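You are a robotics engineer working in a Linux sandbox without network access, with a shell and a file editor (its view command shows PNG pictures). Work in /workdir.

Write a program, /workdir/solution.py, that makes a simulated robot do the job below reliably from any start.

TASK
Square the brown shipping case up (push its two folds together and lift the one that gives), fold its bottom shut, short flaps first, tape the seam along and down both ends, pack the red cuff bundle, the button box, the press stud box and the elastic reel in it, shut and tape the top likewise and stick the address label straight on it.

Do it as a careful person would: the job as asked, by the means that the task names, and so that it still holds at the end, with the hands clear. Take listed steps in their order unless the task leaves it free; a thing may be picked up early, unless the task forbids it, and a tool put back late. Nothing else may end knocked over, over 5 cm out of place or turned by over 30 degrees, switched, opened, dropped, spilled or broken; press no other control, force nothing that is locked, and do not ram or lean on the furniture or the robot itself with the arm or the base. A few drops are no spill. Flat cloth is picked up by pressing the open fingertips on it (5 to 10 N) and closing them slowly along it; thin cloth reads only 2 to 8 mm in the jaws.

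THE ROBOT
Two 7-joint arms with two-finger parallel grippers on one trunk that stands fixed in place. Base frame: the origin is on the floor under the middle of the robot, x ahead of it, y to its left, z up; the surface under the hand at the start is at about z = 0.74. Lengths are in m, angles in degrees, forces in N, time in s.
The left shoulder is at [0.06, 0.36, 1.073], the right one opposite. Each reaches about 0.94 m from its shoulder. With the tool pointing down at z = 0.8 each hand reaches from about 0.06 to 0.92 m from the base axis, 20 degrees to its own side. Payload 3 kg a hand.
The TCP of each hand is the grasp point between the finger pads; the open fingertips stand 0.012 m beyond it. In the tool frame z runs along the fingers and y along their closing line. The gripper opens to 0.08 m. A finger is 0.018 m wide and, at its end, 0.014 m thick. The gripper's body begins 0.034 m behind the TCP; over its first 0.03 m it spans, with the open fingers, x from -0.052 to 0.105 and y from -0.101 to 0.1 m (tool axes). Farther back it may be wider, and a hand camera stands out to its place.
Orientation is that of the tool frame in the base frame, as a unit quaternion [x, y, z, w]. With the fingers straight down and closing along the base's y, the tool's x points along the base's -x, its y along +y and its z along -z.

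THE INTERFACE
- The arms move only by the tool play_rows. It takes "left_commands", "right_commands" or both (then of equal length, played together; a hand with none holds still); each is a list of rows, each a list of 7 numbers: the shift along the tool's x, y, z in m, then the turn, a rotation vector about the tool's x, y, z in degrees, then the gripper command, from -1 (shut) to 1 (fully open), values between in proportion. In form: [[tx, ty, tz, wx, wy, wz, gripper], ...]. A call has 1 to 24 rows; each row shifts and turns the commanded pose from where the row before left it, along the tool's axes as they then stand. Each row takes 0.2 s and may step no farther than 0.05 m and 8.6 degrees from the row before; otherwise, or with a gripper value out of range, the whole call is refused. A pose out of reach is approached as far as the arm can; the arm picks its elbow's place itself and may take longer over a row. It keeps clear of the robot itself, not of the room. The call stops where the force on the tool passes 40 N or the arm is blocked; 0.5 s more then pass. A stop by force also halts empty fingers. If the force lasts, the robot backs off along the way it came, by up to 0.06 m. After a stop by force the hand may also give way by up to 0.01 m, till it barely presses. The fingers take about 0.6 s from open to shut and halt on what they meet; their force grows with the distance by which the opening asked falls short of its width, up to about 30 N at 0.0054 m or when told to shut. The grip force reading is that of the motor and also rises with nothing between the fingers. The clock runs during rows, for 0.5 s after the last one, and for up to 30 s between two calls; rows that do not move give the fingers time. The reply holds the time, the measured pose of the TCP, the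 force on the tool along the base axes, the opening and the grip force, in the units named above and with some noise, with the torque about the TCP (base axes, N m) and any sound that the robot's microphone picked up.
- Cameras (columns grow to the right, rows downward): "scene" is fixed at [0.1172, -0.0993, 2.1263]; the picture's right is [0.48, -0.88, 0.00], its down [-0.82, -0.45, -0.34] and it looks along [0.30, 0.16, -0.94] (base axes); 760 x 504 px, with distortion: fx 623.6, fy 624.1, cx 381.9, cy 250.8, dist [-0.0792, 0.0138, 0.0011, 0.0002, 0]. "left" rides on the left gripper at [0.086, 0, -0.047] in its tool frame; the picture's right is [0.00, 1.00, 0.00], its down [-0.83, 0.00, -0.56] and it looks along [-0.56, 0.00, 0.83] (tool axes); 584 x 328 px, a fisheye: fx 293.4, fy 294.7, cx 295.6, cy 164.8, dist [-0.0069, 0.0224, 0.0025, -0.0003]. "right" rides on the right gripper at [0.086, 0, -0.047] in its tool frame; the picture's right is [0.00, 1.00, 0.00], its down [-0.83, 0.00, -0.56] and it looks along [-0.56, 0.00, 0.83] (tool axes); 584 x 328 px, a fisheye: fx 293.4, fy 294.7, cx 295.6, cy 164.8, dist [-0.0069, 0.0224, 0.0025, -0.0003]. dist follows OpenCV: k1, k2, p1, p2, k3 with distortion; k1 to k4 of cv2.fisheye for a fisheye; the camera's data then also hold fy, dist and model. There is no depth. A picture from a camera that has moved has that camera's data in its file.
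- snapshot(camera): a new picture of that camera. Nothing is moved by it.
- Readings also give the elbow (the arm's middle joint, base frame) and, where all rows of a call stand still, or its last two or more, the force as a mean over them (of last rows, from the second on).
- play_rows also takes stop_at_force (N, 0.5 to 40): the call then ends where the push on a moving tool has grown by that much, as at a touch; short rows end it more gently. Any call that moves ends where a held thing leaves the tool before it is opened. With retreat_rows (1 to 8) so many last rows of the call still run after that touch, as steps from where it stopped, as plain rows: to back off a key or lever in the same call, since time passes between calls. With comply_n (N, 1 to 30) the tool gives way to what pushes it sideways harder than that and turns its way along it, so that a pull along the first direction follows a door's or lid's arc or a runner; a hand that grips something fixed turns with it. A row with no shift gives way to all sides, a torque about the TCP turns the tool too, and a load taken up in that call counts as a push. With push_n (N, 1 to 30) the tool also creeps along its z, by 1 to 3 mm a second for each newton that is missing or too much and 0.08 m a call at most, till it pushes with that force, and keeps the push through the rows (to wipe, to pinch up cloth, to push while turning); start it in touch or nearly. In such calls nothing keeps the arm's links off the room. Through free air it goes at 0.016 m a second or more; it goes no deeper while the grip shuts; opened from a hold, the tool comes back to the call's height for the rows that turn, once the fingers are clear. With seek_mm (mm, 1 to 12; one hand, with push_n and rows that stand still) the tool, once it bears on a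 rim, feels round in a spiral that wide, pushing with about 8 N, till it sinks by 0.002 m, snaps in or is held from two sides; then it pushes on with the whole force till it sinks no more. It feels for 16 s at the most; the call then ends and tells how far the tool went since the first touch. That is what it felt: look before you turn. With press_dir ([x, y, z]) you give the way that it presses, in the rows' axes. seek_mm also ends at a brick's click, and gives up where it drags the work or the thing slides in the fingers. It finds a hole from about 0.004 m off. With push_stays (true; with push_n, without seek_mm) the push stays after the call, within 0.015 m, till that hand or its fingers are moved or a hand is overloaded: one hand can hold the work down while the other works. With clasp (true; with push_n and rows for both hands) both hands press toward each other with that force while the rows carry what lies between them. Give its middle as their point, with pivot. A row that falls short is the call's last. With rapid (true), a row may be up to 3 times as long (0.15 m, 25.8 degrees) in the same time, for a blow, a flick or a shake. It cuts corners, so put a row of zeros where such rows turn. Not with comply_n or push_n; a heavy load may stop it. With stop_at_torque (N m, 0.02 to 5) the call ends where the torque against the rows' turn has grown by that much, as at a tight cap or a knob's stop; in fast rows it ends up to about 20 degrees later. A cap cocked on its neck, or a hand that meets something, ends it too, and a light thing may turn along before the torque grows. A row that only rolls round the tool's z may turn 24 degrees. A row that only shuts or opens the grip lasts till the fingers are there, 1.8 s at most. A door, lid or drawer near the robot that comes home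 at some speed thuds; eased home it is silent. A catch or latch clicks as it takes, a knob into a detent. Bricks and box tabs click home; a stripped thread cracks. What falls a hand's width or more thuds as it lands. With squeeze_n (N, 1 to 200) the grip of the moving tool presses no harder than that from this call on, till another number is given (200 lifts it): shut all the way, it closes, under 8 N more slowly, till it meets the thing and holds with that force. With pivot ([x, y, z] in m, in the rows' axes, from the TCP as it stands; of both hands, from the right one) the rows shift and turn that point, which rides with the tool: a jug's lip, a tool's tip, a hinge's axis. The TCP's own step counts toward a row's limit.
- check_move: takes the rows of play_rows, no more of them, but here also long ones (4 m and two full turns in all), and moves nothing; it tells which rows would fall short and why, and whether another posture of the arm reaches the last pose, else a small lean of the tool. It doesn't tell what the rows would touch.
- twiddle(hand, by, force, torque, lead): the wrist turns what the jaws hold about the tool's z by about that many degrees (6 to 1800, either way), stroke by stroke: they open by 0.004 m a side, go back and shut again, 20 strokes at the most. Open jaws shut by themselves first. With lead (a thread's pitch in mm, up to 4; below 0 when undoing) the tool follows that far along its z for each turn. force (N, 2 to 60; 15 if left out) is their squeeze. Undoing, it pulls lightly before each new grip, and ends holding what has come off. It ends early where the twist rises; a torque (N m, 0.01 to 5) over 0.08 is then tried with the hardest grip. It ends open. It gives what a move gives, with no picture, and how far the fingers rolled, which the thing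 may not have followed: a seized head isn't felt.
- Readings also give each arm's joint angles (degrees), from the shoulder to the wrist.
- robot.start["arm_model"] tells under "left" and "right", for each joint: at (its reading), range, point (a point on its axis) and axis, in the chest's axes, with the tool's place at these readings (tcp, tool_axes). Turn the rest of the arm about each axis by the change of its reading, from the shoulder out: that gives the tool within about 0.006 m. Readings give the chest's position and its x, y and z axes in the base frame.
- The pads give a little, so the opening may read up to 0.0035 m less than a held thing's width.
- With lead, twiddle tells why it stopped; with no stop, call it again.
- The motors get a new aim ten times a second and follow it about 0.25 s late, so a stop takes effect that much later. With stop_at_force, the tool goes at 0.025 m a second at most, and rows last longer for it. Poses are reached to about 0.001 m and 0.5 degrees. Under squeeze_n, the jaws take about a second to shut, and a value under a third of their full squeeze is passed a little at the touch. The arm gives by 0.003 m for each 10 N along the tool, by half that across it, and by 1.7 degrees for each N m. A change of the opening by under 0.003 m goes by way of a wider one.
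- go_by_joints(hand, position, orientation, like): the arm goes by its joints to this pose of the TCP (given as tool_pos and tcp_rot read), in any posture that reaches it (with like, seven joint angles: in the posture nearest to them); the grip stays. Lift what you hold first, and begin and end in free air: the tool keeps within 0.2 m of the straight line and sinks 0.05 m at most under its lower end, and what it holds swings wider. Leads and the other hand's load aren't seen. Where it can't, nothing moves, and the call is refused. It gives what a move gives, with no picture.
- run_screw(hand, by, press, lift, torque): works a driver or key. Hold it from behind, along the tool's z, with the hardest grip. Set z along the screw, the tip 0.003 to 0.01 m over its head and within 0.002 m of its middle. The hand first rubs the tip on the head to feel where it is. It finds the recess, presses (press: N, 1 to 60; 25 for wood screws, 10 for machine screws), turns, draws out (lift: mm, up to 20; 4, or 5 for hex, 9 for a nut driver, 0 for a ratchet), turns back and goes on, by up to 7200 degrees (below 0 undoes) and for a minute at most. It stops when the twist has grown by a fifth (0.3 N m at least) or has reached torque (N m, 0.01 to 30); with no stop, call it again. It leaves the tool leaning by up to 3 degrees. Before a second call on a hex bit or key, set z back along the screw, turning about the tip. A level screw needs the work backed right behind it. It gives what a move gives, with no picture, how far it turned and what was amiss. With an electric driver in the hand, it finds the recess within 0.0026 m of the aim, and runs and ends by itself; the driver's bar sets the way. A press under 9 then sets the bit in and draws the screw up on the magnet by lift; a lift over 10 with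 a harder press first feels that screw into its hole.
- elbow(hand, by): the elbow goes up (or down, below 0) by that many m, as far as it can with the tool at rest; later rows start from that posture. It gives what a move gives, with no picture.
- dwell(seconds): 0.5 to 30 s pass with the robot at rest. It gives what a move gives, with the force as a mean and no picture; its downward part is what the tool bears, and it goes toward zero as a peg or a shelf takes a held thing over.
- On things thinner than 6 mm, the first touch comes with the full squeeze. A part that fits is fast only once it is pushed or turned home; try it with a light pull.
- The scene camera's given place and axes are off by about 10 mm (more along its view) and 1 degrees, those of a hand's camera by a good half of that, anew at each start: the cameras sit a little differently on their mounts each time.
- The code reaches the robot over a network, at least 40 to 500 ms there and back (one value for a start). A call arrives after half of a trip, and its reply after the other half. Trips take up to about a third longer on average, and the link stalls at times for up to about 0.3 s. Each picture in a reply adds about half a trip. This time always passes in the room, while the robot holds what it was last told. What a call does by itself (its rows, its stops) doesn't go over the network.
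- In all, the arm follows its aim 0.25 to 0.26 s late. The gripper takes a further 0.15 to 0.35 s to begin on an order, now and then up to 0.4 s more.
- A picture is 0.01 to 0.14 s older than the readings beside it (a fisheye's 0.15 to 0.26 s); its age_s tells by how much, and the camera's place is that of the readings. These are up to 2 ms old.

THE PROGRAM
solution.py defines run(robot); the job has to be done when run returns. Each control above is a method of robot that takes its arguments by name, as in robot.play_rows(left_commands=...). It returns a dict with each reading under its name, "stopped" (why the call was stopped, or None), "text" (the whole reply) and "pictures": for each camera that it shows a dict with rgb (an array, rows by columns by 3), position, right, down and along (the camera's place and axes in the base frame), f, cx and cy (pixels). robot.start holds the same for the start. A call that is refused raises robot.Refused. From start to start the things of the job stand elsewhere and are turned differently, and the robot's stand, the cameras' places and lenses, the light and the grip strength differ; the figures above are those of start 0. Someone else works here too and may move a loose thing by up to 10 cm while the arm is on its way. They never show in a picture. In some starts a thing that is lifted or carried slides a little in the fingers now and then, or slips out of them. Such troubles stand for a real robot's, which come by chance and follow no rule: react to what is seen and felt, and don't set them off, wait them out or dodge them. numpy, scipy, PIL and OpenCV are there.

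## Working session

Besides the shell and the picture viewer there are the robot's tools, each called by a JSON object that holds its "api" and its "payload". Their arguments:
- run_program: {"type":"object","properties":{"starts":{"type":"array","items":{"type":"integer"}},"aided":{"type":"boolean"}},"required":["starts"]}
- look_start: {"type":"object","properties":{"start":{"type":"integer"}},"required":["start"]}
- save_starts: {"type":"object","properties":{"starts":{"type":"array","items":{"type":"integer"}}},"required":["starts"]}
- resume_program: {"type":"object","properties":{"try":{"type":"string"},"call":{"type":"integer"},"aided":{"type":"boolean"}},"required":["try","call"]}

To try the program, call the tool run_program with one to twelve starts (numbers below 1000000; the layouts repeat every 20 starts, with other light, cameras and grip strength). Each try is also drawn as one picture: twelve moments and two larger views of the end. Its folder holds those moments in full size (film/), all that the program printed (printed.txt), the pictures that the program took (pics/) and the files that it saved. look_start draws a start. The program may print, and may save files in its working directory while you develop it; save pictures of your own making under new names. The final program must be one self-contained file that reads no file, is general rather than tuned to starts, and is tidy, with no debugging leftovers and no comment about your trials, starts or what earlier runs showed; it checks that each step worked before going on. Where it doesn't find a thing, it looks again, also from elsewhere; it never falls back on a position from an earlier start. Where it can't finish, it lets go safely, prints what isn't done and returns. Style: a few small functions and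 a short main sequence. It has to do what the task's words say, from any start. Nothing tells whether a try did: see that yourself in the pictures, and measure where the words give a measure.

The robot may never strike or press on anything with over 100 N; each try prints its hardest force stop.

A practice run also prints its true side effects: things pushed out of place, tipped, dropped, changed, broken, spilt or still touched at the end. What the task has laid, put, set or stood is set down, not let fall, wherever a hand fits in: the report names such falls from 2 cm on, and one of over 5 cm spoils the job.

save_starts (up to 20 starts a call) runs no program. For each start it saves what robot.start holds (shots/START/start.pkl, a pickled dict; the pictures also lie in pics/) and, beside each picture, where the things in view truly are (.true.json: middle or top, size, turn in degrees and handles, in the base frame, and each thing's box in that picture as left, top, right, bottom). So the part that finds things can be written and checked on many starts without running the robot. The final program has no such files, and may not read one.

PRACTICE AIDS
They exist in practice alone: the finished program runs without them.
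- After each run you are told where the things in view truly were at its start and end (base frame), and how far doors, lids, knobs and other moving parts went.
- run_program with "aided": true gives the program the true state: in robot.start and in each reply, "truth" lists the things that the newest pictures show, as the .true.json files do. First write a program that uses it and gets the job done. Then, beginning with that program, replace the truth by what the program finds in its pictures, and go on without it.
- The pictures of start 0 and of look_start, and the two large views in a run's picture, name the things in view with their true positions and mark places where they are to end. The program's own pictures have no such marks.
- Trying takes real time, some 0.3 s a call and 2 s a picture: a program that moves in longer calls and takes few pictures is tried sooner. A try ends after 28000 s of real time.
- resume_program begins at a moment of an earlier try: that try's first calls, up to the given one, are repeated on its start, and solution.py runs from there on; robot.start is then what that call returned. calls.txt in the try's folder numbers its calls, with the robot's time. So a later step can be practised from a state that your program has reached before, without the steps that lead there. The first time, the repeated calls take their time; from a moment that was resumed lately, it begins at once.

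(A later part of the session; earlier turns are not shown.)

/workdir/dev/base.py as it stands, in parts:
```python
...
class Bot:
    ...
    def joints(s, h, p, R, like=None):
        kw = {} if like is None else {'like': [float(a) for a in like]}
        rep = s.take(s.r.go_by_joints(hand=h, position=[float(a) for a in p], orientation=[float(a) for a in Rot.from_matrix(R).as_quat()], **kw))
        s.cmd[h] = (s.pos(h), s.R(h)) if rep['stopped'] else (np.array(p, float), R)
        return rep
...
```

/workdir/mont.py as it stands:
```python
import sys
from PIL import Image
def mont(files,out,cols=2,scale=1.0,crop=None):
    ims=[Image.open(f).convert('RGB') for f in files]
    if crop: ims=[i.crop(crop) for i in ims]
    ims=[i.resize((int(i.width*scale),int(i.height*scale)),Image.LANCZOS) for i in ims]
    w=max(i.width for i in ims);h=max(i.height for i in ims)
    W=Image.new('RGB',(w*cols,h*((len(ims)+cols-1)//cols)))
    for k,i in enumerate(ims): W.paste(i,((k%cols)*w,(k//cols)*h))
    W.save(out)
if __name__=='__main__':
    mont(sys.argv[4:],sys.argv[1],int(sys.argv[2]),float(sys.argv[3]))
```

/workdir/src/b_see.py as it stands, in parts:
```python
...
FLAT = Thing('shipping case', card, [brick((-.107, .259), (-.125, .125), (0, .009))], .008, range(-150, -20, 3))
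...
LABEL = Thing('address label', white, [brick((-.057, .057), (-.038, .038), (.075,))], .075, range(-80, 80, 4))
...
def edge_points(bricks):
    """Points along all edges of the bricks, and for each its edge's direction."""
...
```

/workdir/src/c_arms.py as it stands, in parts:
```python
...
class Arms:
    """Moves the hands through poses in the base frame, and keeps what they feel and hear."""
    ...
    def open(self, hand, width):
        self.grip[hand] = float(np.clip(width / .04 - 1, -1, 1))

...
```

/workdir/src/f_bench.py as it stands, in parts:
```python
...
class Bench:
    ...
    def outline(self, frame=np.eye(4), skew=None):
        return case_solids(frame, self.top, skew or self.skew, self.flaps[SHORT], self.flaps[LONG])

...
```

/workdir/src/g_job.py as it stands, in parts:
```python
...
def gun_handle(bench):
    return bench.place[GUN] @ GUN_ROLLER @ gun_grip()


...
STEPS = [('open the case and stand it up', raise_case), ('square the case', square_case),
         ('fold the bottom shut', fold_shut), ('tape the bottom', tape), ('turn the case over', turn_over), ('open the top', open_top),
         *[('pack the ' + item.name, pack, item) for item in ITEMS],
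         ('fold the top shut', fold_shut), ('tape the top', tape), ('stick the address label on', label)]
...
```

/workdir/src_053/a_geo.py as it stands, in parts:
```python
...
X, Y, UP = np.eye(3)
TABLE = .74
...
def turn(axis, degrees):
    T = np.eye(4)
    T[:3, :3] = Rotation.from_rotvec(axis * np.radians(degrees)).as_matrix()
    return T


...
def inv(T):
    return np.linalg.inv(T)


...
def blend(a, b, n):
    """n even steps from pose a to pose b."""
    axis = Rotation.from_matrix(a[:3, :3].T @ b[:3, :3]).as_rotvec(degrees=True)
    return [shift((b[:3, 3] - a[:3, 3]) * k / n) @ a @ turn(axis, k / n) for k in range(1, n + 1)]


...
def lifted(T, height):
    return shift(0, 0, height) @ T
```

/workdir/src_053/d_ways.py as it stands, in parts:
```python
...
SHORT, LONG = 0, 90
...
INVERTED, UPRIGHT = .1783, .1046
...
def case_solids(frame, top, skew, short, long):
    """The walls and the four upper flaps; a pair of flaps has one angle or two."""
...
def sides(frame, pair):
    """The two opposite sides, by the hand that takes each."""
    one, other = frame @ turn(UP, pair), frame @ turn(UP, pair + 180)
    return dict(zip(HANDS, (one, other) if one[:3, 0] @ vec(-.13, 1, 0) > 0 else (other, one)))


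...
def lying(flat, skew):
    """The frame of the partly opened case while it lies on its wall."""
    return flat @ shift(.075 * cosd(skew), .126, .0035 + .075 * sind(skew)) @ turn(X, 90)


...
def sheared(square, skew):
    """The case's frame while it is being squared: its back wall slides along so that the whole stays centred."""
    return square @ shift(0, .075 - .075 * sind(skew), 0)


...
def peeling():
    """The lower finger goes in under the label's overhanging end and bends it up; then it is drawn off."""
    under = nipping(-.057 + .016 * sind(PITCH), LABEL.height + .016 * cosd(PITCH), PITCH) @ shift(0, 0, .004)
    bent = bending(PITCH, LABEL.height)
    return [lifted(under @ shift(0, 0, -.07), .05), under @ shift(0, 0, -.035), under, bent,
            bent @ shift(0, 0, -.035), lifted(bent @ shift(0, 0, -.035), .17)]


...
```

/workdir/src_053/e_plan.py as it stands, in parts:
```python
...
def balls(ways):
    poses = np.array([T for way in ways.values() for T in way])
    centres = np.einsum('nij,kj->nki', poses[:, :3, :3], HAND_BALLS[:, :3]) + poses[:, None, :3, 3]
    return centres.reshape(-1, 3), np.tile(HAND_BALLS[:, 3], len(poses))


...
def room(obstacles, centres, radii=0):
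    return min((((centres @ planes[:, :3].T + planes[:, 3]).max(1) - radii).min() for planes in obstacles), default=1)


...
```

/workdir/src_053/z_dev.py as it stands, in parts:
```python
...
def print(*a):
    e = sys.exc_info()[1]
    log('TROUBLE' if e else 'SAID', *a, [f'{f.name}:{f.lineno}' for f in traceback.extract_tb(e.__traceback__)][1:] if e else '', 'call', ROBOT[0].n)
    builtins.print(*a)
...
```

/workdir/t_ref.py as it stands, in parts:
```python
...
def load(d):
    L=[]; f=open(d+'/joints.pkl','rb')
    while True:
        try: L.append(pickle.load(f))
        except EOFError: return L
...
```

```bash
cd /workdir && for r in runs/054_start*; do echo == $r; grep -E "^#|refit tray|TROUBLE" $r/log.txt | awk '/^#/{s=$1} /refit tray/{printf "%s %s | ", s, $0} /TROUBLE/{printf "\n   %s %s\n", s, substr($0,1,110)}' | sed -e 's/ *refit tray tint//g' -e 's/  */ /g' -e 's/0\./\./g'; echo; done
```

```text
== runs/054_start103
#0 .84 [ .0018 .0005 -.25 ] | #2 .84 [ .0016 .0002 -.125 ] | #3 .84 [ .0014 .0002 -. ] | #4 .84 [ .0015 .0006 -. ] | #5 .84 [ .0012 .0004 -. ] | 
 #7 TROUBLE Trying to pack the button box: stopped in row 8 (left hand): the held thing left the tool; the command
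#11 .98 [ .0014 .0004 -.125 ] | #12 .98 [ .0015 .0003 -.25 ] | 
== runs/054_start105
#0 .90 [ .0003 -.0006 . ] | #2 .90 [-.0015 .0007 -.25 ] | #3 .90 [-.0016 .0007 -.25 ] | #4 .90 [-.0016 .0007 -.25 ] | #5 .90 [-.0015 .0008 -.25 ] | #11 1.00 [-.0019 .0011 -.25 ] | #12 1.00 [-.0014 .001 -.375 ] | 
== runs/054_start106
#0 .86 [.0006 .0008 . ] | #2 .86 [.0007 .001 . ] | #3 .86 [.0005 .001 .125 ] | #4 .86 [.0005 .0012 . ] | #5 .86 [.0001 .0012 . ] | #11 .99 [.0006 .0009 .125 ] | #12 .98 [.0005 .0012 . ] | 
== runs/054_start107
#0 .90 [ .0007 -.0003 . ] | #2 .94 [ -.0063 .0513 -15.25 ] | #3 .94 [ .0011 -.0001 -.125 ] | #4 .94 [.0021 .0006 .25 ] | #5 .94 [.0021 .0007 .25 ] | 
 #7 TROUBLE Trying to pack the button box: a pose was out of reach ['pack:1560', 'release:1537', 'by:504', 'go:483
#11 1.00 [.0022 .0006 .25 ] | #12 1.00 [.0021 .0003 .25 ] | 
 #12 TROUBLE Trying to stick the address label on: stopped in row 5 (right hand): the force on the tool passed its 
#12 1.00 [.002 .0005 .25 ] | 
 #12 TROUBLE Trying to stick the address label on: stopped in row 5 (right hand): the force on the tool passed its 
#12 1.00 [.0021 .0006 .25 ] | 
 #12 TROUBLE Trying to stick the address label on: stopped in row 5 (right hand): the force on the tool passed its 
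#12 1.00 [.0023 .0002 .25 ] | 
 #12 TROUBLE Trying to stick the address label on: stopped in row 5 (right hand): the force on the tool passed its 
#12 1.00 [.002 .0005 .25 ] | 
 #12 TROUBLE Trying to stick the address label on: stopped in row 5 (right hand): the force on the tool passed its 

== runs/054_start108
#0 .83 [ .0021 -.0004 .125 ] | #2 .83 [ .0023 -.0002 .25 ] | #3 .83 [ .0025 -.0004 .5 ] | #4 .84 [ .0024 -.0002 .375 ] | #5 .83 [ .0026 -.0006 .5 ] | #11 .98 [ .0027 -.0002 .25 ] | #12 .98 [ .0026 -.0003 .375 ] | 
== runs/054_start109
#0 .85 [-.0003 .0006 . ] | #2 .84 [-.0004 .001 -.25 ] | #3 .85 [.0001 .0005 . ] | #4 .85 [-.0001 .0011 . ] | #5 .85 [ .0001 .0005 -.25 ] | #11 .98 [-.0004 .001 . ] | #12 .98 [-.0002 .0005 . ] | 
== runs/054_start114
#0 .86 [ .0008 -.0003 -. ] | #2 .86 [ .0007 -.0005 -.125 ] | #3 .86 [ .0008 -.0003 -.125 ] | #4 .86 [ .0011 -.0003 -.125 ] | #5 .86 [ .0011 -.0004 -. ] | 
 #8 TROUBLE Trying to pack the press stud box: the press stud box did not go in ['pack:1552', 'check:26'] call 375
#11 .99 [ .0011 -.0003 -. ] | #12 .99 [ .0006 -.0004 -. ] | 
== runs/054_start115
#0 .83 [ .0017 -.0005 -. ] | #2 .83 [ .0016 .0002 -. ] | #3 .83 [ .0017 .0003 -. ] | #4 .83 [ .0011 -.0002 -. ] | #5 .83 [ .0016 -.0002 -. ] | 
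 #9 TROUBLE Trying to pack the elastic reel: the fingers missed the elastic reel ['pack:1547', 'pick:1523', 'check
#11 .93 [ .0017 -. -. ] | #12 .92 [ .0019 -.0002 -. ] | 
== runs/054_start116
#0 .86 [ .0005 -.0002 .125 ] | #2 .86 [ .001 -.0003 -. ] | #3 .86 [ .0013 -.0002 -. ] | #4 .85 [ .0008 -.0003 -. ] | #5 .86 [ .001 .0001 -. ] | #11 .98 [ .0005 -.0005 .25 ] | #12 .99 [ .0005 -.0002 -. ] | 
== runs/054_start117
#0 .89 [ . -.0001 . ] | #2 .90 [-.0147 -.0013 -5.25 ] | #3 .89 [-.0144 -.001 -5.25 ] | #4 .90 [-.0144 -.0009 -5.25 ] | #5 .89 [-.0145 -.0006 -5.25 ] | 
 #7 TROUBLE Trying to pack the button box: the button box is not where I saw it ['pack:1547', 'pick:1518', 'confir
#11 .99 [.0005 .0002 . ] | #12 .99 [.0004 .0004 .125 ] | 
== runs/054_start118
#0 .86 [ .0021 .0002 -.25 ] | #2 .86 [.0015 .0004 . ] | #3 .86 [.0017 .0007 . ] | #4 .86 [.0021 .0007 . ] | #5 .86 [.0014 .0005 . ] | #11 .98 [ .0016 .0007 -.125 ] | #12 .98 [.0017 .0002 . ] | 
== runs/054_start119
#0 .87 [ .0008 -.0023 -.25 ] | #2 .87 [ .0006 -.0026 -.25 ] | #3 .83 [ .0009 -.0013 -.25 ] | #4 .83 [ .0008 -.0011 . ] | #5 .83 [ .0007 -.0009 . ] | #11 .98 [ .0007 -.0009 . ] | #12 .98 [ .0011 -.0013 . ] | 
```

```bash
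cd /workdir && cat dev/kin.py | head -60; cat jo; python - <<'E'
import pickle, numpy as np
f=open('runs/054_start107/joints.pkl','rb')
while True:
    try: n,name,kw,rep=pickle.load(f)
    except EOFError: break
    if 76<n<106: print(n,name,rep['left_elbow'],rep['left_joint angles'],rep['right_elbow'], [l for l in rep['text'].split('\n') if l.startswith('heard')])
E
```

```text
class Arm:
    def __init__(s, model, chest):
        s.q0 = np.radians(model['at']); s.lim = np.radians(model['range'])
        s.pt = np.array(model['point']) + chest; s.ax = np.array([unit(a) for a in model['axis']])
        s.p0 = np.array(model['tcp']) + chest; s.R0 = Rot.from_matrix(np.array(model['tool_axes']).T).as_matrix()
    def fk(s, q):
        R, t = np.eye(3), np.zeros(3); pts, axs = [], []
        Rs = Rot.from_rotvec(s.ax * (q - s.q0)[:, None]).as_matrix()
        for i in range(7):
            pts.append(R @ s.pt[i] + t); axs.append(R @ s.ax[i])
            t = t + R @ (s.pt[i] - Rs[i] @ s.pt[i]); R = R @ Rs[i]
        return R @ s.p0 + t, R @ s.R0, np.array(pts), np.array(axs)
    def ik(s, p, R, q, it=60, pull=0.0):
        q = np.array(q, float); mid = s.lim.mean(1); half = (s.lim[:, 1] - s.lim[:, 0]) / 2
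        for k in range(it):
            pk, Rk, pts, axs = s.fk(q)
            e = np.r_[p - pk, 0.3 * Rot.from_matrix(R @ Rk.T).as_rotvec()]
            if np.linalg.norm(e) < 2e-4 and (k > 3 or not pull): break
            J = np.vstack([np.cross(axs, pk - pts).T, 0.3 * axs.T])
            Ji = J.T @ np.linalg.inv(J @ J.T + 1e-4 * np.eye(6))
            dq = Ji @ e
            if pull and k < it - 10: dq += (np.eye(7) - Ji @ J) @ (-pull * ((q - mid) / half) ** 5)
            q = np.clip(q + dq / max(1, np.abs(dq).max() / 0.3), s.lim[:, 0], s.lim[:, 1])
        return q, np.linalg.norm(e)
    def margin(s, q): return np.degrees(np.minimum(q - s.lim[:, 0], s.lim[:, 1] - q).min())
#!/usr/bin/env python3
import pickle,sys,numpy as np
f=open(f'/workdir/runs/{sys.argv[1]}/joints.pkl','rb'); h=sys.argv[2]; a,b=map(int,sys.argv[3:5]); last=None
while True:
    try: n,name,kw,r=pickle.load(f)
    except EOFError: break
    q=np.round(r[h+'_joint angles']).astype(int)
    if a<=n<=b and (last is None or abs(q-last).max()>2): print(n,name[:5],q,np.round(r[h+'_tool_pos'],2),np.round(r[h+'_elbow'],2),np.round(kw['like']).astype(int) if 'like' in kw and kw['hand']==h else ''); last=q
77 go_by_joints [0.0291, 0.3665, 1.3976] [-2.1, -20.5, -5.1, 130.0, -1.7, 70.5, -6.2] [0.0436, -0.3505, 1.3974] []
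78 go_by_joints [0.0291, 0.3665, 1.3976] [-2.1, -20.6, -5.0, 130.1, -1.8, 70.4, -6.1] [-0.0614, -0.4298, 1.3681] []
79 play_rows [0.0291, 0.3665, 1.3976] [-2.2, -20.6, -5.0, 130.1, -1.9, 70.4, -6.1] [0.1804, -0.3208, 1.3728] []
80 play_rows [0.0291, 0.3665, 1.3976] [-2.1, -20.6, -5.0, 130.1, -1.8, 70.4, -6.1] [0.2061, -0.323, 1.3638] []
81 play_rows [0.0291, 0.3665, 1.3976] [-2.2, -20.6, -5.0, 130.1, -1.8, 70.4, -6.1] [0.2067, -0.3244, 1.3595] []
82 play_rows [0.0291, 0.3665, 1.3976] [-2.2, -20.6, -5.0, 130.1, -1.9, 70.4, -6.1] [0.236, -0.3256, 1.3442] []
83 play_rows [0.0291, 0.3665, 1.3976] [-2.2, -20.6, -5.0, 130.1, -1.8, 70.4, -6.1] [0.2369, -0.3251, 1.3438] []
84 play_rows [0.0291, 0.3665, 1.3976] [-2.1, -20.6, -5.0, 130.1, -1.8, 70.4, -6.1] [0.24, -0.3225, 1.3425] []
85 go_by_joints [0.2647, 0.3028, 1.3203] [16.3, 26.4, -1.5, 87.6, 64.1, 74.5, -108.8] [0.24, -0.3225, 1.3425] []
86 play_rows [0.3471, 0.2569, 1.1934] [19.0, 53.7, 2.0, 71.5, 67.9, 64.7, -117.7] [0.2382, -0.3251, 1.3468] []
87 play_rows [0.2822, 0.262, 1.2858] [22.1, 34.5, 5.8, 104.4, 77.9, 54.8, -130.9] [0.2603, -0.3052, 1.3243] []
88 play_rows [0.2633, 0.2235, 1.2892] [30.4, 34.3, 10.3, 103.1, 125.5, 21.7, -145.2] [0.2789, -0.2835, 1.3012] []
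89 dwell [0.2633, 0.2235, 1.2892] [30.3, 34.3, 10.3, 103.1, 125.3, 21.8, -145.1] [0.2799, -0.2836, 1.3048] []
90 play_rows [0.2863, 0.2603, 1.2884] [21.1, 34.6, 7.1, 104.6, 77.8, 54.1, -131.0] [0.2603, -0.3043, 1.3289] []
91 play_rows [0.2878, 0.2682, 1.2891] [19.0, 33.7, 6.1, 105.6, 76.3, 56.5, -131.6] [0.2611, -0.3061, 1.3221] []
92 play_rows [0.2294, 0.2992, 1.3473] [18.3, 18.7, 2.6, 107.0, 69.2, 64.3, -118.1] [0.2611, -0.3061, 1.3221] []
93 play_rows [0.2294, 0.2992, 1.3473] [18.2, 18.7, 2.6, 107.1, 69.3, 64.4, -118.3] [0.2539, -0.307, 1.3268] []
94 play_rows [0.2294, 0.2992, 1.3473] [18.2, 18.7, 2.6, 107.1, 69.3, 64.4, -118.3] [0.2612, -0.305, 1.3245] []
95 play_rows [0.2294, 0.2992, 1.3473] [18.2, 18.7, 2.6, 107.1, 69.3, 64.4, -118.3] [0.2597, -0.304, 1.3242] []
96 play_rows [0.2294, 0.2992, 1.3473] [18.2, 18.7, 2.7, 107.1, 69.3, 64.4, -118.3] [0.2429, -0.3089, 1.3347] []
97 play_rows [0.2095, 0.3035, 1.3556] [17.8, 14.5, 2.6, 104.8, 66.5, 67.3, -111.9] [0.2375, -0.3086, 1.3441] []
98 go_by_joints [0.2095, 0.3035, 1.3556] [17.7, 14.5, 2.6, 104.9, 66.6, 67.4, -111.9] [0.1337, -0.3563, 1.389] []
99 go_by_joints [0.2175, 0.2456, 1.3332] [37.2, 21.9, -2.7, 81.2, 10.0, 71.4, -58.0] [0.137, -0.3555, 1.3914] []
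100 play_rows [0.2175, 0.2456, 1.3332] [37.2, 21.8, -2.7, 81.3, 10.0, 71.4, -58.1] [0.137, -0.3555, 1.3914] []
103 go_by_joints [0.0435, 0.3572, 1.4008] [10.8, -17.1, 5.7, 116.9, 5.6, 93.9, 15.9] [0.137, -0.3555, 1.3914] []
104 go_by_joints [0.0435, 0.3572, 1.4008] [10.8, -17.1, 5.7, 116.8, 5.6, 93.9, 15.7] [0.0434, -0.3539, 1.3997] []
105 play_rows [0.0435, 0.3572, 1.4008] [10.8, -17.1, 5.7, 116.8, 5.6, 93.9, 15.7] [0.0434, -0.3539, 1.3997] []
```

```bash
cd /workdir && cat t_mock.py mock; cat shots/7/pics/*scene.true.json | python -c "
import json,sys
for t in json.load(sys.stdin):
    if isinstance(t,dict) and 'tray' in t.get('name',''): print(t)
" 2>/dev/null | head
```

```text
"""kinematic mock: checks python errors + planner on saved layouts"""
import sys,os,pickle,glob
src=''.join(open(f).read() for f in sorted(glob.glob('/workdir/src/*.py')) if 'z_dev' not in f)
exec(src); np.set_printoptions(precision=3,suppress=True,linewidth=170)
LAY=pickle.load(open('/workdir/layouts.pkl','rb')); out=[]
def log(*a): pass
WHY=2
class Fake:
    class Refused(Exception): pass
    def __init__(s):
        s.T={h:parked(h) for h in HANDS}; s.t=0; s.n=0; s.start=s.rep()
    def rep(s,stopped=None):
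        e=elbow_room({h:[s.T[h]] for h in HANDS})
        if e<-.03:
            f=sys._getframe(); N=[]
            while f: N.append(f.f_code.co_name); f=f.f_back
            out.append(f'ARMS{e*1000:.0f}:'+N[-2][:6])
        d=dict(text='heard: rip, snap',stopped=stopped,t=s.t); s.n+=1
        for h in HANDS: d.update({h+'_tool_pos':s.T[h][:3,3],h+'_tcp_rot':Rotation.from_matrix(s.T[h][:3,:3]).as_quat(),h+'_force':[0,0,0],h+'_finger_gap':.044 if h=='left' else .022 if STEP[0]=='tape' else .003})
        return d
    def play_rows(s,**k):
        for h in HANDS:
            R=k.get(h+'_commands',[]); assert len(R)<=24
            for r in R:
                assert np.linalg.norm(r[:3])<=.05 and np.linalg.norm(r[3:6])<=8.6,r
                s.T[h]=s.T[h]@shift(r[:3])@turn(vec(*r[3:6]),1)
                watch(s)
                if not len(postures(h,s.T[h])): out.append(f'UNREACH {h} '+sys._getframe(2).f_code.co_name+sys._getframe(3).f_code.co_name)
            if R: n=len(R)
        s.t+=.2*n+.8; return s.rep()
    def dwell(s,seconds): s.t+=seconds; return s.rep()
    def go_by_joints(s,hand,position,orientation,like):
        s.T[hand]=shift(position); s.T[hand][:3,:3]=Rotation.from_quat(orientation).as_matrix(); s.t+=3; watch(s); return s.rep()
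def check(good,what):
    if not good and ('room' in what or 'reach' in what): raise Trouble(what)
Arms.look=lambda s,*h:[0]*len(h)
def fit(views,tint,solids,x,steps,slack=0): return x,1
def fit_edges(views,b,x,steps): return x,1
LABEL.least=2
Bench.still_there=lambda s,t,v:s.place[t]
Bench.confirm=lambda s,t,*h:s.place.setdefault(t,None)
LASTBEST=[]
def best(o,ob,b=best):
    w,s=b(o,ob); LASTBEST[:]=[w,s,o,ob]
    if not isinstance(w,np.ndarray) and s<3: report()
    return w,s
def best_spot(*a,f=best_spot):
    try: return f(*a)
    finally: report()
def report():
    w,s,o,ob=LASTBEST
    out.append((f'({w[0,3]:.2f},{w[1,3]:.2f},{yaw_of(w):.0f})' if isinstance(w,np.ndarray) else str(w))+f'{s:.0f}')
    if s<WHY and w is not None:
        _,cost,moves,load=next(x for x in o if x[0] is w)
        names=['body']*3+[t.name[-4:] for t,_ in BULK if t in BENCH.place]
        if len(names)!=len(ob): names=['?']*len(ob)
        T=[(600*room([p],load),'load/'+n) for p,n in zip(ob,names)]+[(600*room([p],*balls(m)),f'h{i}/'+n) for p,n in zip(ob,names) for i,m in enumerate(moves)]
        T+=[(600*elbow_room(m),f'elbow{i}') for i,m in enumerate(moves)]+[(ease(h,[raised(h,y[0]),*y])[0],f'ease{i}{h[0]}') for i,m in enumerate(moves) for h,y in m.items()]
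        out.append('<'+' '.join(f'{n}:{v:.0f}' for v,n in sorted(T)[:3] if v<8)+'>')
def swing(self,ways,f=Arms.swing):
    for h,w in ways.items():
        m=ease(h,[raised(h,w[0]),*w])[0]
        if m<4: out.append(f'[{h[0]}{m:.0f} {sys._getframe(1).f_code.co_name}]')
    f(self,ways)
Arms.swing=swing
NEAR={}
def watch(s):
    step=STEP[0]; held={'tape':('right',[GUN]),'pack':('left',[TRAY,*ITEMS]),'label':('right',[LABEL])}.get(step,('',[]))
    for h in HANDS:
        c,r=balls({h:[s.T[h]]})
        for n,p in OBS:
            if h==held[0] and n in held[1]: continue
            key=(h[0],getattr(n,'name',n)[-4:]); d=room([p],c,r)
            if n=='table' : d=room([p],c[2:],r[2:])
            if d<NEAR.get(key,(.004,))[0]:
                f=sys._getframe(); N=[]
                while f: N.append(f'{f.f_code.co_name[:7]}:{f.f_lineno}') if f.f_code.co_name not in ('watch','play_rows','move','go','by','go_by_joints') else 0; f=f.f_back
                NEAR[key]=(d,N[0])
STEP=[0]
for k in eval(sys.argv[1]):
    F,e=LAY[k]; r=Fake(); BENCH=b=Bench(Arms(r)); b.edge=e; b.place={t:F[t.name] for t in b.sought}; out.clear()
    OBS=[(t,ConvexHull(put(b.place[t],s)).equations) for t,s in BULK]+[('body',ConvexHull(s).equations) for s in BODY]+[('table',ConvexHull(brick((e,1.2),(-.7,.7),(0,TABLE))).equations)]
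    for i,(name,step,*a) in enumerate(STEPS):
        n=len(out); STEP[0]=step.__name__; NEAR.clear()
        try: step(b,*a)
        except Exception as ex: import traceback; out.append(f'CRASH {ex!r} {traceback.extract_tb(ex.__traceback__)[1:][-2:]}'); break
        if step is pack: out[n:]=[o for o in out[n:] if o[0]=='[' or o[0]=='U' or o[0]=='<']; OBS=[o for o in OBS if o[0] is not a[0]]
        out+=[f'NEAR {h} {t} {d*1000:.0f} {w}' for (h,t),(d,w) in NEAR.items()]
        if len(out)>n: out.insert(n,'| '+step.__name__[:4])
    print(k,*out,f't {r.t:.0f} calls {r.n}',flush=True)
#!/bin/bash
# ./mock [layout list]  (python expression)
cd /workdir; L=${1:-range(20)}
(python t_mock.py "list($L)[0::2]" > /tmp/a.txt 2>&1 &  python t_mock.py "list($L)[1::2]" > /tmp/b.txt 2>&1; wait); sort -n /tmp/a.txt /tmp/b.txt
```

```bash
cd /workdir && ./show 054_start107 570 600 260; grep -n "" runs/054_start107/log.txt | sed -n '/#12/,$p' | head -30
```

```text
570 1288s carry_by_walls:1046 l [ .632 -.163 .83 ] F[-.8 -.3 -.7] T.01 g.0796 m18 r [ .475 -.32 .828] F[-.3 .5 1. ] T.03 g.0797 m22
571 1290s carry_by_walls:1047 l [ .647 -.149 .978] F[ .7 -.3 -1.3] T.06 g.0796 m12 r [ .461 -.336 .979] F[-.4 .1 -.2] T.03 g.0797 m13
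572 1292s rise:526 l [ .563 -.089 1.11 ] F[ .1 .3 -.3] T.05 g.0796 m44 r [ .463 -.336 1.109] F[-.4 .5 -.2] T.05 g.0797 m24
573 1295s by_joints:533 r [ .554 -.377 1.11 ] F[.2 .6 .7] T.05 g.0797 m50
574 1297s by_joints:533 l [ .554 -.106 1.109] F[.4 .2 .1] T.03 g.0796 m52
575 1298s find_case:987 l [ .554 -.106 1.109] F[-.5 . .2] T.03 g.0796 m52 r [ .554 -.377 1.11 ] F[-.1 .5 -.9] T.02 g.0797 m50
576 snap left ['find_case:987'] 
577 snap right ['find_case:987'] 
578 1302s by_joints:533 l [.5 .421 1.139] F[.5 .1 .2] T.02 g.0796 m44
579 1307s by_joints:533 r [ .543 -.282 1.11 ] F[ .5 -.2 .2] T.08 g.0797 m20
580 1309s lay_label:1605 r [ .543 -.282 1.023] F[-.4 -.7 -.3] T.02 g.0797 m26
581 1311s lay_label:1606 r [ .559 -.298 .891] F[-.2 -.5 .2] T.01 g.0797 m20
582 1313s rise:526 r [ .559 -.298 1.109] F[ .1 .7 -.4] T.05 g.0383 m23
583 1318s by_joints:533 r [ .705 -.34 1.11 ] F[-.5 1.1 -.3] T.06 g.0383 m51
584 1321s peel_label:1589 r [ .706 -.339 .927] F[-.5 .6 .6] T.05 g.0383 m31
585 1322s confirm:966 r [ .706 -.339 .927] F[ .7 .3 -.1] T.06 g.0383 m31
586 snap right ['confirm:966'] 
587 1324s peel_label:1592 r [ .723 -.344 .865] F[-1.7 6.4 21.3] T2.21 g.0383 m29
588 1326s peel_label:1593 r [ .743 -.355 .864] F[1.2 .9 1.7] T.07 g.0383 m32 stopped in row 5 (right hand): the force on the tool passed its limit at 41 N (the readings are from after the stop); the commanded pose is now the me
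589 1328s let_go:1102 r [ .717 -.355 .906] F[.4 .3 .6] T.05 g.0383 m32
590 1330s rise:526 r [ .715 -.356 1.11 ] F[ .6 -.4 .7] T.02 g.0383 m54
591 1332s by_joints:533 r [ .557 -.378 1.109] F[ .7 -.3 . ] T.01 g.0383 m50
592 1334s by_joints:533 l [ .556 -.108 1.109] F[ . .2 -.4] T.01 g.0796 m51
593 1335s find_case:987 l [ .557 -.107 1.11 ] F[-.9 .5 -.6] T.06 g.0796 m51 r [ .557 -.377 1.11 ] F[-.2 .3 -.7] T.05 g.0383 m50
594 snap left ['find_case:987'] 
595 snap right ['find_case:987'] 
596 1339s by_joints:533 l [.5 .421 1.14 ] F[ .2 .4 -.1] T.03 g.0796 m44
597 1342s by_joints:533 r [ .5 -.42 1.14] F[ .3 .2 -.1] T.04 g.0383 m44
598 1344s by_joints:533 r [ .453 -.22 1.193] F[-.1 .3 -.3] T.05 g.0383 m57
599 1345s by_joints:533 l [.453 .22 1.193] F[ .5 -.2 -.8] T.02 g.0796 m57
600 1346s look_round:974 l [.453 .22 1.193] F[-.8 .8 -.4] T.04 g.0796 m57 r [ .453 -.22 1.193] F[-.4 .3 -.5] T.04 g.0383 m57
181:#12 stick the address label on (call 555, t 1254)
182:  refit tray tint 1.00 [0.0021 0.0003 0.25  ]
183:  refit tape gun tint 0.92 [-0.0009 -0.0017  0.    ]
184:  best of 552: [  0.554   -0.2416 135.    ] 7 cpu 2
185:    fit measure [  0.665  -0.203 176.125  90.125] 0.98
186:    edges [90. 90. 90. 90. 90.] 0.43
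187:    edges [90. 90. 90. 90. 90.] 0.43
188:  case [  0.6628  -0.2018 176.375 ] skew 90 flaps 90 90 moved 1  | 
189:    fit measure [  0.559  -0.244 134.875  89.562] 0.99
190:    edges [90. 90. 90. 90. 90.] 0.41
191:    edges [90. 90. 90. 90. 90.] 0.41
192:  case [  0.5564  -0.2421 134.75  ] skew 90 flaps 90 90 moved 2  | 
193:  refit address label tint 0.96 [-0.0017 -0.0007  1.625 ]
194:TROUBLE Trying to stick the address label on: stopped in row 5 (right hand): the force on the tool passed its limit at 41 N (the readings are from after the stop); the commanded pose is now the measured one ['label:1578', 'peel_label:1593', 'go:483', 'move:479'] call 588
195:    fit measure [  0.569  -0.254 134.375  89.938] 0.99
196:    edges [90. 90. 90. 90. 90.] 0.42
197:    edges [90. 90. 90. 90. 90.] 0.42
198:  case [  0.567   -0.2516 134.375 ] skew 90 flaps 90 90 moved 14  | 
199:  refit tray tint 1.00 [0.002  0.0005 0.25  ]
200:  refit tape gun tint 0.92 [-0.0005 -0.0009 -0.125 ]
201:  best of 552: [  0.554   -0.2416 135.    ] 9 cpu 1
202:    fit measure [  0.568  -0.252 134.     90.312] 0.99
203:    edges [89. 90. 90. 90. 90.] 0.41
204:    edges [89. 90. 90. 90. 90.] 0.41
205:  case [  0.5674  -0.2519 134.25  ] skew 89 flaps 90 90 moved 1  | 
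206:    fit measure [  0.556  -0.244 135.     89.375] 0.98
207:    edges [90. 90. 90. 90. 90.] 0.41
208:    edges [90. 90. 90. 90. 90.] 0.41
209:  case [  0.554   -0.2418 134.875 ] skew 90 flaps 90 90 moved 0  | 
210:  refit address label tint 0.96 [-0.0002 -0.     -0.125 ]
```

```bash
cd /workdir && cp -r src src_054
python - <<'E'
s=open('t_mock.py').read()
s=s.replace("STEP=[0]\n", '''STEP=[0]
def dense(solids): return np.vstack([*solids, edge_points(solids)[0].reshape(-1,3)])
def case_near(tag,pts,lim=.014):
    for n,p in OBS:
        if n=='table': continue
        d=room([p],pts)
        if d<lim: out.append(f"CASE {tag} {getattr(n,'name',n)[-4:]} {d*1000:.0f}")
def rolling_spy(bench,f=square_case):
    sq=bench.case@inv(sheared(np.eye(4),bench.skew)); sk=bench.skew; start=lying(FLAT0[0],sk)
    P=[]
    for share,fr in zip(np.linspace(0,1,19),[start,*blend(start,bench.case,18)]):
        S=dense(case_solids(fr,INVERTED,sk,0,0)); P.append(S+(0,0,(share>0)*(TABLE+.016-S[:,2].min())))
    case_near('roll',np.vstack(P))
    case_near('sweep',np.vstack([dense(case_solids(sheared(sq,a),INVERTED,a,0,0)) for a in range(int(sk),137,4)]))
    f(bench)
STEPS[1]=(STEPS[1][0],rolling_spy); rolling_spy.__name__='square'
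FLAT0=[0]
def stand_case(bench,f=stand_case):
    FLAT0[0]=bench.place[FLAT]; bench.skew=17; f(bench)
def wrap(name):
    f=getattr(Bench,name)
    def g(self,goal):
        hand_from=self.case; go=Arms.go; ends=[]
        if name=='carry_by_walls': a,b=(sides(fr,LONG)['left']@turn(UP,-90) for fr in (self.case,goal)); f(self,goal)
        else: a=self.case; f(self,goal); b=self.case
        case_near(name[-4:],np.vstack([dense(self.outline(lifted(fr,.005))) for fr in blend(a,b,16)]))
    setattr(Bench,name,g)
wrap('carry_by_walls'); wrap('carry_by_flap')
def errand(tag,bench,poses):
    c,r=balls({'h':[T for a,b in zip(poses,poses[1:]) for T in blend(a,b,4)]})
    d=room([ConvexHull(s).equations for s in bench.outline(bench.case)],c,r)
    if d<.02: out.append(f'ERRAND {tag} {d*1000:.0f}')
def take_gun(bench,later,f=take_gun):
    errand('gun',bench,[lifted(gun_handle(bench),.2),gun_handle(bench)]); f(bench,later)
def peel_label(bench,f=peel_label):
    errand('label',bench,[bench.place[LABEL]@T for T in peeling()]); f(bench)
def pick(bench,item,f=pick):
    T=f(bench,item); errand(item.name[-4:],bench,[lifted(T,.2),T]); return T
''')
s=s.replace("if o[0]=='[' or o[0]=='U' or o[0]=='<']","if o[0] in '[U<E']")
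open('t_mock.py','w').write(s)
E
time ./mock > /tmp/mock0.txt; cut -c1-600 /tmp/mock0.txt
```

```text
0 | rais (0.47,-0.01,-86)9 (0.47,-0.01,-86)16 (0.55,-0.03,-105)13 (0.55,-0.03,-105)16 | fold (0.59,0.00,60)11 | tape (0.61,0.06,-180)8 | turn (0.55,-0.08,0)10 | open (0.55,-0.04,-30)8 | pack <h0/abel:3> | pack <h0/ gun:5> | tape (0.61,0.06,-180)10 | labe (0.59,0.04,15)11 t 1152 calls 449
1 | rais (0.49,-0.02,-90)9 (0.49,-0.02,-90)16 (0.59,-0.06,-105)13 (0.59,-0.06,-105)16 | fold (0.56,-0.00,60)11 | tape (0.62,0.06,-180)7 | turn (0.52,-0.08,15)10 | open (0.55,-0.08,56)5 | pack <h0/abel:3> | pack <h0/ gun:5> | tape (0.62,0.06,-180)9 | labe (0.60,0.04,15)11 t 1155 calls 449
2 | rais (0.43,0.09,-90)7 (0.43,0.09,-90)16 (0.55,0.13,-105)9 (0.55,0.04,-105)11 | fold (0.59,0.00,60)11 | tape (0.61,0.06,-180)8 | turn (0.55,0.00,-15)11 | open (0.50,0.04,26)5 | pack <h0/abel:2 h0/ gun:8> | pack <h0/ gun:5> | tape (0.61,0.04,-180)9 | labe (0.55,0.00,15)11 t 1156 calls 449
3 | rais (0.51,-0.03,-90)8 (0.51,-0.03,-90)16 (0.63,-0.05,-90)14 (0.63,-0.05,-90)16 | fold (0.60,-0.04,-45)11 | tape (0.62,0.04,-180)7 | turn (0.56,0.00,15)11 | open (0.52,-0.04,-15)10 | pack <h0/abel:3> | pack <h0/ gun:5> | tape (0.60,0.04,-180)8 | labe (0.60,0.04,15)12 t 1155 calls 449
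4 | rais (0.56,-0.03,-106)10 (0.54,-0.03,-105)10 (0.51,-0.06,-105)7 | fold (0.55,-0.06,-30)10 | tape (0.64,-0.06,165)1 <ease0r:6 h0/body:6 h1/body:6> NEAR r body -1 roll:1437 | turn (0.55,-0.10,-30)10 | open (0.52,-0.06,-15)6 | pack <h0/abel:3 h0/ gun:8> | pack <h0/ gun:5> | tape (0.63,-0.00,173)8 | labe (0.55,-0.06,15)10 t 1139 calls 442
5 | rais (0.44,-0.06,-94)-2 <h0/ gun:5 h0/ gun:6> (0.44,-0.06,-94)3 (0.54,-0.04,-90)6 (0.56,-0.08,-90)3 | squa CASE sweep tray 6 | fold (0.51,-0.06,-15)10 | tape (0.59,-0.02,169)-23 <load/flet:0 ease0r:1 h0/body:1> CASE alls flet -5 [r1 take_gun] NEAR r body -6 roll:1437 | turn (0.55,-0.06,-15)11 CASE alls abel 13 CASE alls flet -5 | open (0.52,-0.12,60)-0 <ease2r:6 elbow1:7> | pack <h0/abel:3> | pack <h0/ gun:5> | tape (0.59,-0.07,-165)-15 <h0/ gun:2 h1/ gun:2 ease0r:3> CASE alls flet 8 [r2 take_gun] NEAR r body -2 roll:1437 | labe (0.55,-0.06,15)12 CASE alls flet 11 t 1153 calls 449
6 | rais (0.44,0.08,-90)9 (0.44,0.08,-90)16 (0.54,0.04,-90)14 (0.54,0.04,-90)16 | fold (0.55,-0.01,60)11 | tape (0.61,0.07,-180)8 | turn (0.63,0.07,-15)11 | open (0.55,0.03,-60)8 | pack <h0/abel:3> | pack <h0/ gun:5> | tape (0.61,0.05,-180)10 | labe (0.59,0.07,15)11 t 1155 calls 449
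7 | rais (0.50,-0.23,-105)6 (0.50,-0.23,-105)16 (0.62,-0.18,-105)4 (0.63,-0.21,-105)5 | squa CASE roll abel 9 CASE roll flet 11 CASE sweep tray 6 | fold (0.60,-0.17,-30)10 | tape (0.67,-0.17,173)-23 <load/flet:0 ease0r:1 ease1r:2> CASE alls abel 8 CASE alls flet -5 [r1 take_gun] NEAR r body -5 roll:1437 | turn (0.56,-0.29,-15)10 CASE alls abel -5 CASE alls flet -0 | open (0.52,-0.22,-34)2 <h2/abel:7 ease0r:8 h3/abel:8> | pack <h0/abel:3> | tape (0.66,-0.20,176)-18 <load/flet:2 h0/body:2 h1/body:2> CASE alls abel -8 CASE alls flet 2 [r3 take_gun] NEAR r body -4 roll:1437 | labe (0.56,-0.25,135)
8 | rais (0.54,0.14,-64)9 (0.54,0.14,-64)16 (0.54,0.14,-64)16 (0.53,0.07,-90)11 | fold (0.57,-0.01,-60)10 | tape (0.61,0.07,-180)8 | turn (0.61,0.07,15)12 | open (0.57,0.07,30)11 | pack <h0/abel:3 h0/ gun:8> | pack <h0/ gun:4> | tape (0.61,0.07,-180)11 | labe (0.61,0.07,15)12 t 1146 calls 449
9 | rais (0.59,0.19,-105)9 (0.59,0.19,-105)16 (0.59,0.17,-105)14 (0.51,0.10,-105)11 | fold (0.59,0.06,45)10 | tape (0.61,0.08,-180)10 | turn (0.59,0.10,-15)11 | open (0.51,0.06,22)8 | pack <h0/abel:3 h0/ gun:8> | pack <h0/ gun:4> | tape (0.63,0.06,-180)7 | labe (0.59,0.06,15)11 t 1149 calls 449
10 | rais (0.41,-0.03,-67)10 (0.41,-0.03,-67)16 (0.54,-0.04,-113)9 (0.54,-0.04,-113)11 | squa CASE sweep tray 12 | fold (0.54,-0.09,-30)7 | tape (0.59,0.04,176)-7 <load/flet:4 load/tray:5 h0/body:7> CASE alls tray 9 CASE alls flet 10 NEAR r body 4 roll:1437 | turn (0.54,-0.05,-15)11 CASE alls flet 12 | open (0.49,-0.07,-26)3 | pack <h0/abel:3> | pack <h0/ gun:5> | tape (0.59,0.04,173)-0 <load/tray:6 load/flet:7 h0/body:7> CASE alls tray 8 CASE alls flet 14 NEAR r body 4 roll:1437 | labe (0.54,-0.01,15)11 CASE alls tray 9 t 1158 calls 450
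11 | rais (0.54,-0.08,-111)6 (0.54,-0.08,-111)12 (0.62,-0.08,-105)14 (0.62,-0.08,-105)16 | fold (0.59,-0.12,-45)10 | tape (0.65,-0.06,165)2 | turn (0.65,-0.06,-15)16 | open (0.51,-0.08,-15)8 | pack <h0/abel:3> | pack <h0/ gun:4> | tape (0.63,-0.04,165)7 | labe (0.55,-0.04,15)11 t 1134 calls 440
12 | rais (0.52,0.09,-75)7 (0.52,0.09,-75)16 (0.52,0.09,-75)16 (0.52,0.06,-90)11 | fold (0.56,0.06,30)10 | tape (0.60,0.06,-180)8 | turn (0.60,0.06,0)16 | open (0.60,0.10,45)11 | pack <h0/abel:4> | tape (0.60,0.10,-180)11 | labe (0.60,0.10,15)12 t 1131 calls 440
13 | rais (0.57,-0.02,-105)1 <> (0.57,-0.02,-105)10 (0.57,-0.04,-105)14 (0.61,-0.06,-105)12 | fold (0.61,-0.02,45)11 | tape (0.61,0.06,-180)7 | turn (0.61,-0.10,-15)8 | open (0.61,-0.06,-45)7 | pack <h0/abel:3> | tape (0.69,-0.02,165)8 | labe (0.61,0.02,15)10 t 1156 calls 450
14 | rais (0.48,0.10,-57)6 (0.48,0.10,-57)13 (0.50,0.08,-75)14 (0.51,0.05,-90)11 | fold (0.59,0.01,60)10 | tape (0.61,0.07,-180)8 | turn (0.63,0.09,-15)11 | open (0.55,0.05,-60)7 | pack <h0/abel:3 h0/ gun:8> | pack <h0/ gun:5> | tape (0.63,0.05,-180)10 | labe (0.63,0.09,15)11 t 1151 calls 449
15 | rais (0.52,0.04,-101)16 (0.54,0.04,-101)14 (0.54,0.04,-101)16 | fold (0.56,0.06,30)11 | tape (0.60,0.06,-180)8 | turn (0.60,0.06,0)15 | open (0.52,0.06,15)11 | pack <h0/abel:3 h0/ gun:8> | pack <h0/ gun:5> | tape (0.60,0.06,-180)9 | labe (0.60,0.06,15)12 t 1117 calls 433
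16 | rais (0.52,0.17,-93)9 (0.54,0.11,-93)14 (0.52,0.09,-90)12 | fold (0.56,0.01,-60)10 | tape (0.60,0.09,-180)8 | turn (0.56,0.05,0)11 | open (0.56,0.05,45)8 | pack <h0/abel:4> | pack <h0/ gun:5> | tape (0.60,0.05,-180)9 | labe (0.56,0.05,15)11 t 1136 calls 442
17 | rais (0.39,0.06,-88)-0 <h0/ gun:6 h0/tray:7> (0.39,0.06,-88)6 (0.51,0.06,-88)7 (0.55,0.03,-97)5 NEAR l tray 1 work:1172 | squa CASE roll abel 14 CASE sweep tray 4 | fold (0.50,-0.06,-15)9 | tape (0.58,0.08,-172)2 | turn (0.54,0.06,-15)11 | open (0.54,-0.01,56)3 | pack <h0/abel:3> | pack <h0/ gun:5> | tape (0.58,0.08,-172)2 | labe (0.54,0.06,15)11 ERRAND label -3 t 1156 calls 450
18 | rais (0.51,-0.11,-90)9 (0.51,-0.11,-90)16 (0.59,-0.11,-105)7 (0.60,-0.16,-105)6 | fold (0.60,-0.12,-45)10 | tape (0.68,-0.06,165)5 | turn (0.60,-0.24,-15)10 CASE alls abel 13 | open (0.52,-0.10,-15)4 | pack <h0/abel:2> | pack <h0/ gun:5 h0/ box:5> ERRAND  box 9 | tape (0.68,-0.08,176)7 | labe (0.56,-0.08,15)10 t 1157 calls 449
19 | rais (0.66,-0.02,-90)10 (0.66,-0.02,-90)16 (0.66,-0.02,-90)16 (0.62,-0.02,-90)12 | fold (0.62,-0.02,45)11 | tape (0.62,0.06,-180)8 | turn (0.62,0.02,30)11 | open (0.62,-0.02,45)11 | pack <h0/abel:3 h0/ gun:8> | pack <h0/ gun:5> ERRAND  box 20 | tape (0.62,0.06,-180)10 | labe (0.62,0.06,15)12 t 1149 calls 449
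real	4m59.428s
user	9m30.116s
sys	0m0.605s
```

```bash
cd /workdir && ./show 054_start115 333 370 200; sed -n '/#9/,/#10/p' runs/054_start115/log.txt; cat pic.py; cat t_reel.py
```

```text
333 823s by_joints:533 l [.528 .099 1.11 ] F[-.6 .7 -1.1] T.04 g.0437 m59
334 826s lower:1530 l [.528 .099 .873] F[ . .1 -2.1] T.02 g.0437 m62
335 831s lower:1531 l [.529 .097 .78 ] F[-1.2 -.7 .2] T.07 g.0437 m62 touch@20
336 834s jaws:490 l [.528 .098 .78 ] F[ .9 -1.5 .3] T.02 g.0508 m62
337 836s release:1537 l [.527 .097 .95 ] F[-.3 1.5 .1] T.03 g.0508 m64
338 838s rise:526 l [.526 .097 1.111] F[. .1 .3] T.05 g.0686 m59
339 843s by_joints:533 l [.535 .509 1.11 ] F[.2 .1 .2] T.03 g.0686 m30
340 845s pick:1517 l [.535 .509 .862] F[ .4 -.4 -.5] T.03 g.0686 m35
341 846s confirm:966 l [.535 .509 .862] F[.3 .6 .1] T.05 g.0686 m35
342 snap left ['confirm:966'] 
343 849s pick:1520 l [.535 .509 .82 ] F[-.2 . .8] T.05 g.0686 m36
344 851s pick:1522 l [.536 .508 .785] F[.2 .2 .8] T.05 g.0686 m38
345 854s jaws:490 l [.536 .508 .785] F[-.5 -.2 -.1] T.02 g.0001 m38
346 856s let_go:1102 l [.518 .52 .829] F[-.3 1. -.6] T.01 g.0001 m34
347 858s rise:526 l [.514 .518 1.111] F[-.2 -.6 . ] T.04 g.0001 m30
348 864s by_joints:533 l [.545 .201 1.11 ] F[-.1 -.7 . ] T.05 g.0001 m50
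349 867s by_joints:533 r [ .546 -.069 1.11 ] F[-.5 .6 -.5] T.07 g.0002 m58
350 868s find_case:987 l [.545 .2 1.11 ] F[-.2 . .2] T.04 g.0001 m50 r [ .545 -.069 1.11 ] F[-.3 -.1 .5] T.05 g.0002 m58
351 snap left ['find_case:987'] 
352 snap right ['find_case:987'] 
353 873s by_joints:533 r [ .5 -.42 1.14] F[-.8 -.3 -.6] T.03 g.0002 m44
354 876s by_joints:533 l [.5 .42 1.14] F[-.6 -.6 .1] T.04 g.0001 m44
355 879s by_joints:533 r [ .452 -.22 1.193] F[-.9 -.2 -.1] T.05 g.0002 m57
356 880s by_joints:533 l [.452 .22 1.194] F[ .5 -.3 -1.3] T.03 g.0001 m57
357 881s survey:931 l [.452 .22 1.194] F[ .3 -.1 .1] T.03 g.0001 m57 r [ .452 -.22 1.194] F[-.3 .5 -.1] T.03 g.0002 m57
358 882s survey:932 l [.452 .22 1.194] F[-.4 .5 .1] T.02 g.0001 m57 r [ .452 -.22 1.194] F[-.5 -.8 -.2] T.02 g.0002 m57
359 snap left ['survey:932'] 
360 snap right ['survey:932'] 
361 888s survey:931 l [.55 .323 1.201] F[-.2 . -.4] T.05 g.0001 m61 r [ .55 -.322 1.2 ] F[ .4 -.7 -.5] T.05 g.0002 m61
362 889s survey:932 l [.55 .323 1.201] F[-.4 -.3 -.6] T.02 g.0001 m61 r [ .55 -.322 1.2 ] F[.2 . .3] T.04 g.0002 m61
363 snap left ['survey:932'] 
364 snap right ['survey:932'] 
365 893s survey:931 l [.676 .207 1.19 ] F[.4 .2 .8] T.04 g.0001 m59 r [ .673 -.21 1.187] F[-.1 -.4 .7] T.02 g.0002 m58
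366 895s survey:932 l [.676 .207 1.19 ] F[ . -.3 -.1] T.05 g.0001 m59 r [ .672 -.21 1.188] F[-.7 .5 -.3] T.05 g.0002 m59
367 snap left ['survey:932'] 
368 snap right ['survey:932'] 
369 898s by_joints:533 l [.664 .13 1.11 ] F[-.7 .5 -.1] T.05 g.0001 m45
370 903s by_joints:533 r [ .427 -.001 1.11 ] F[-.1 .8 1. ] T.05 g.0002 m45
#9 pack the elastic reel (call 337, t 836)
  best of 12: 330 16 cpu 0
  refit elastic reel tint 1.00 [-0.0004 -0.0006  1.625 ]
TROUBLE Trying to pack the elastic reel: the fingers missed the elastic reel ['pack:1547', 'pick:1523', 'check:26'] call 345
    fit measure [ 0.538  0.061 30.875 89.938] 0.39
    edges [ 90. -62. -63. -73. -65.] 0.61
    edges [ 90. -63. -63. -74. -65.] 0.61
  case [ 0.5454  0.0644 29.    ] skew 90 flaps -63 -69 moved 1  | 
#10 fold the top shut (call 368, t 895)
import glob,json,numpy as np
from PIL import Image
def pics(d):
    """call number -> file"""
    ns=[int(l.split()[0]) for l in open(d+'/trace.txt') if l.split()[1:2]==['snap']]
    fs=sorted((f for f in glob.glob(d+'/pics/*.png') if not f.split('/')[-1].startswith('000')),key=lambda f:int(f.split('/')[-1].split('_')[0]))
    return dict(zip(ns,fs))
def load(f):
    J=json.load(open(f[:-3]+'json')); J['rgb']=np.array(Image.open(f).convert('RGB')); return J
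if __name__=='__main__':
    import sys; P=pics('runs/'+sys.argv[1]); print(*[P[int(n)] for n in sys.argv[2:]])
import sys,re,glob,pickle,pic
src=''.join(open(f).read() for f in sorted(glob.glob('/workdir/src/*.py')) if 'z_dev' not in f); exec(src)
T={'white':white,'w.4':lambda r,b,l:np.minimum(4*(l+.4),14*(b-.14)),'w.7':lambda r,b,l:np.minimum(4*(l+.7),14*(b-.14)),
   'nb':lambda r,b,l:np.minimum(4*(l+.7),np.minimum(14*(b-.12),14*(.34-b)))}
N={t.name:t for t in (FLAT,GUN,LABEL,TRAY,LEAFLET,*ITEMS)}
for d in sorted(glob.glob('runs/05[03]_start*'))[int(sys.argv[1])::2]:
    f=open(d+'/states.pkl','rb'); pickle.load(f)
    try: S=pickle.load(f)
    except EOFError: continue
    P=pic.pics(d); o=[]; L=[l for l in open(d+'/trace.txt') if l.split()[1:3]==['snap','left']]
    V=lambda n:View(pic.load(P[n]),'left',.07).correct(S['arms']['mounts']['left'],S['arms']['tables']['left'])
    views=[V(int(l.split()[0])) for l in L if 'survey' in l][:3]; place={N[n]:F for n,F in S['place'].items()}; F=place[REEL]
    base=lambda g:near(place[TRAY],.26)(g)&~np.any([near(place[t],r)(g) for t,r in ((GUN,.17),(LABEL,.1),(CUFFS,.04),(BUTTONS,.04),(STUDS,.04))],0)
    tr=open(d+'/trace.txt').read().split('\n'); cs=[int(tr[i-1].split()[0]) for i,l in enumerate(tr) if 'refit elastic' in l and 'snap' in tr[i-1]]
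    for k,t in T.items():
        REEL.tint=t; a=search(views,REEL,lambda g:base(g)&near(F,.02)(g))[0]; b=search(views,REEL,lambda g:base(g)&~near(F,.02)(g))[0]
        o.append(f'{k} {a:.2f}/{b:.2f} '+' '.join(f'{refit([V(n)],REEL,F)[1]:.1f}' for n in cs))
    c=views[0].sample(views[0].colour,put(F,[[[0,.012,.048],[0,-.012,.048]]])).mean((0,1)); t=views[0].sample(views[0].colour,put(place[TRAY],[[[0,0,.004]]]))[0,0]
    print(d[-2:],*o,np.round(c,2),np.round(t,2),sep=' | ')
```

```bash
cd /workdir && python mont.py /tmp/m.png 2 1 $(python pic.py 054_start115 342 351 359 363) && echo ok; grep -c . runs/054_start115/trace.txt; for r in 103 106 108 109 114 116; do n=$(awk '/#9 pack/{f=1} f&&/snap left/{print $1; exit}' runs/054_start$r/trace.txt); echo $(python pic.py 054_start$r $n); done > /tmp/l.txt; python mont.py /tmp/m2.png 3 .8 $(cat /tmp/l.txt)
```

```text
ok
740
```

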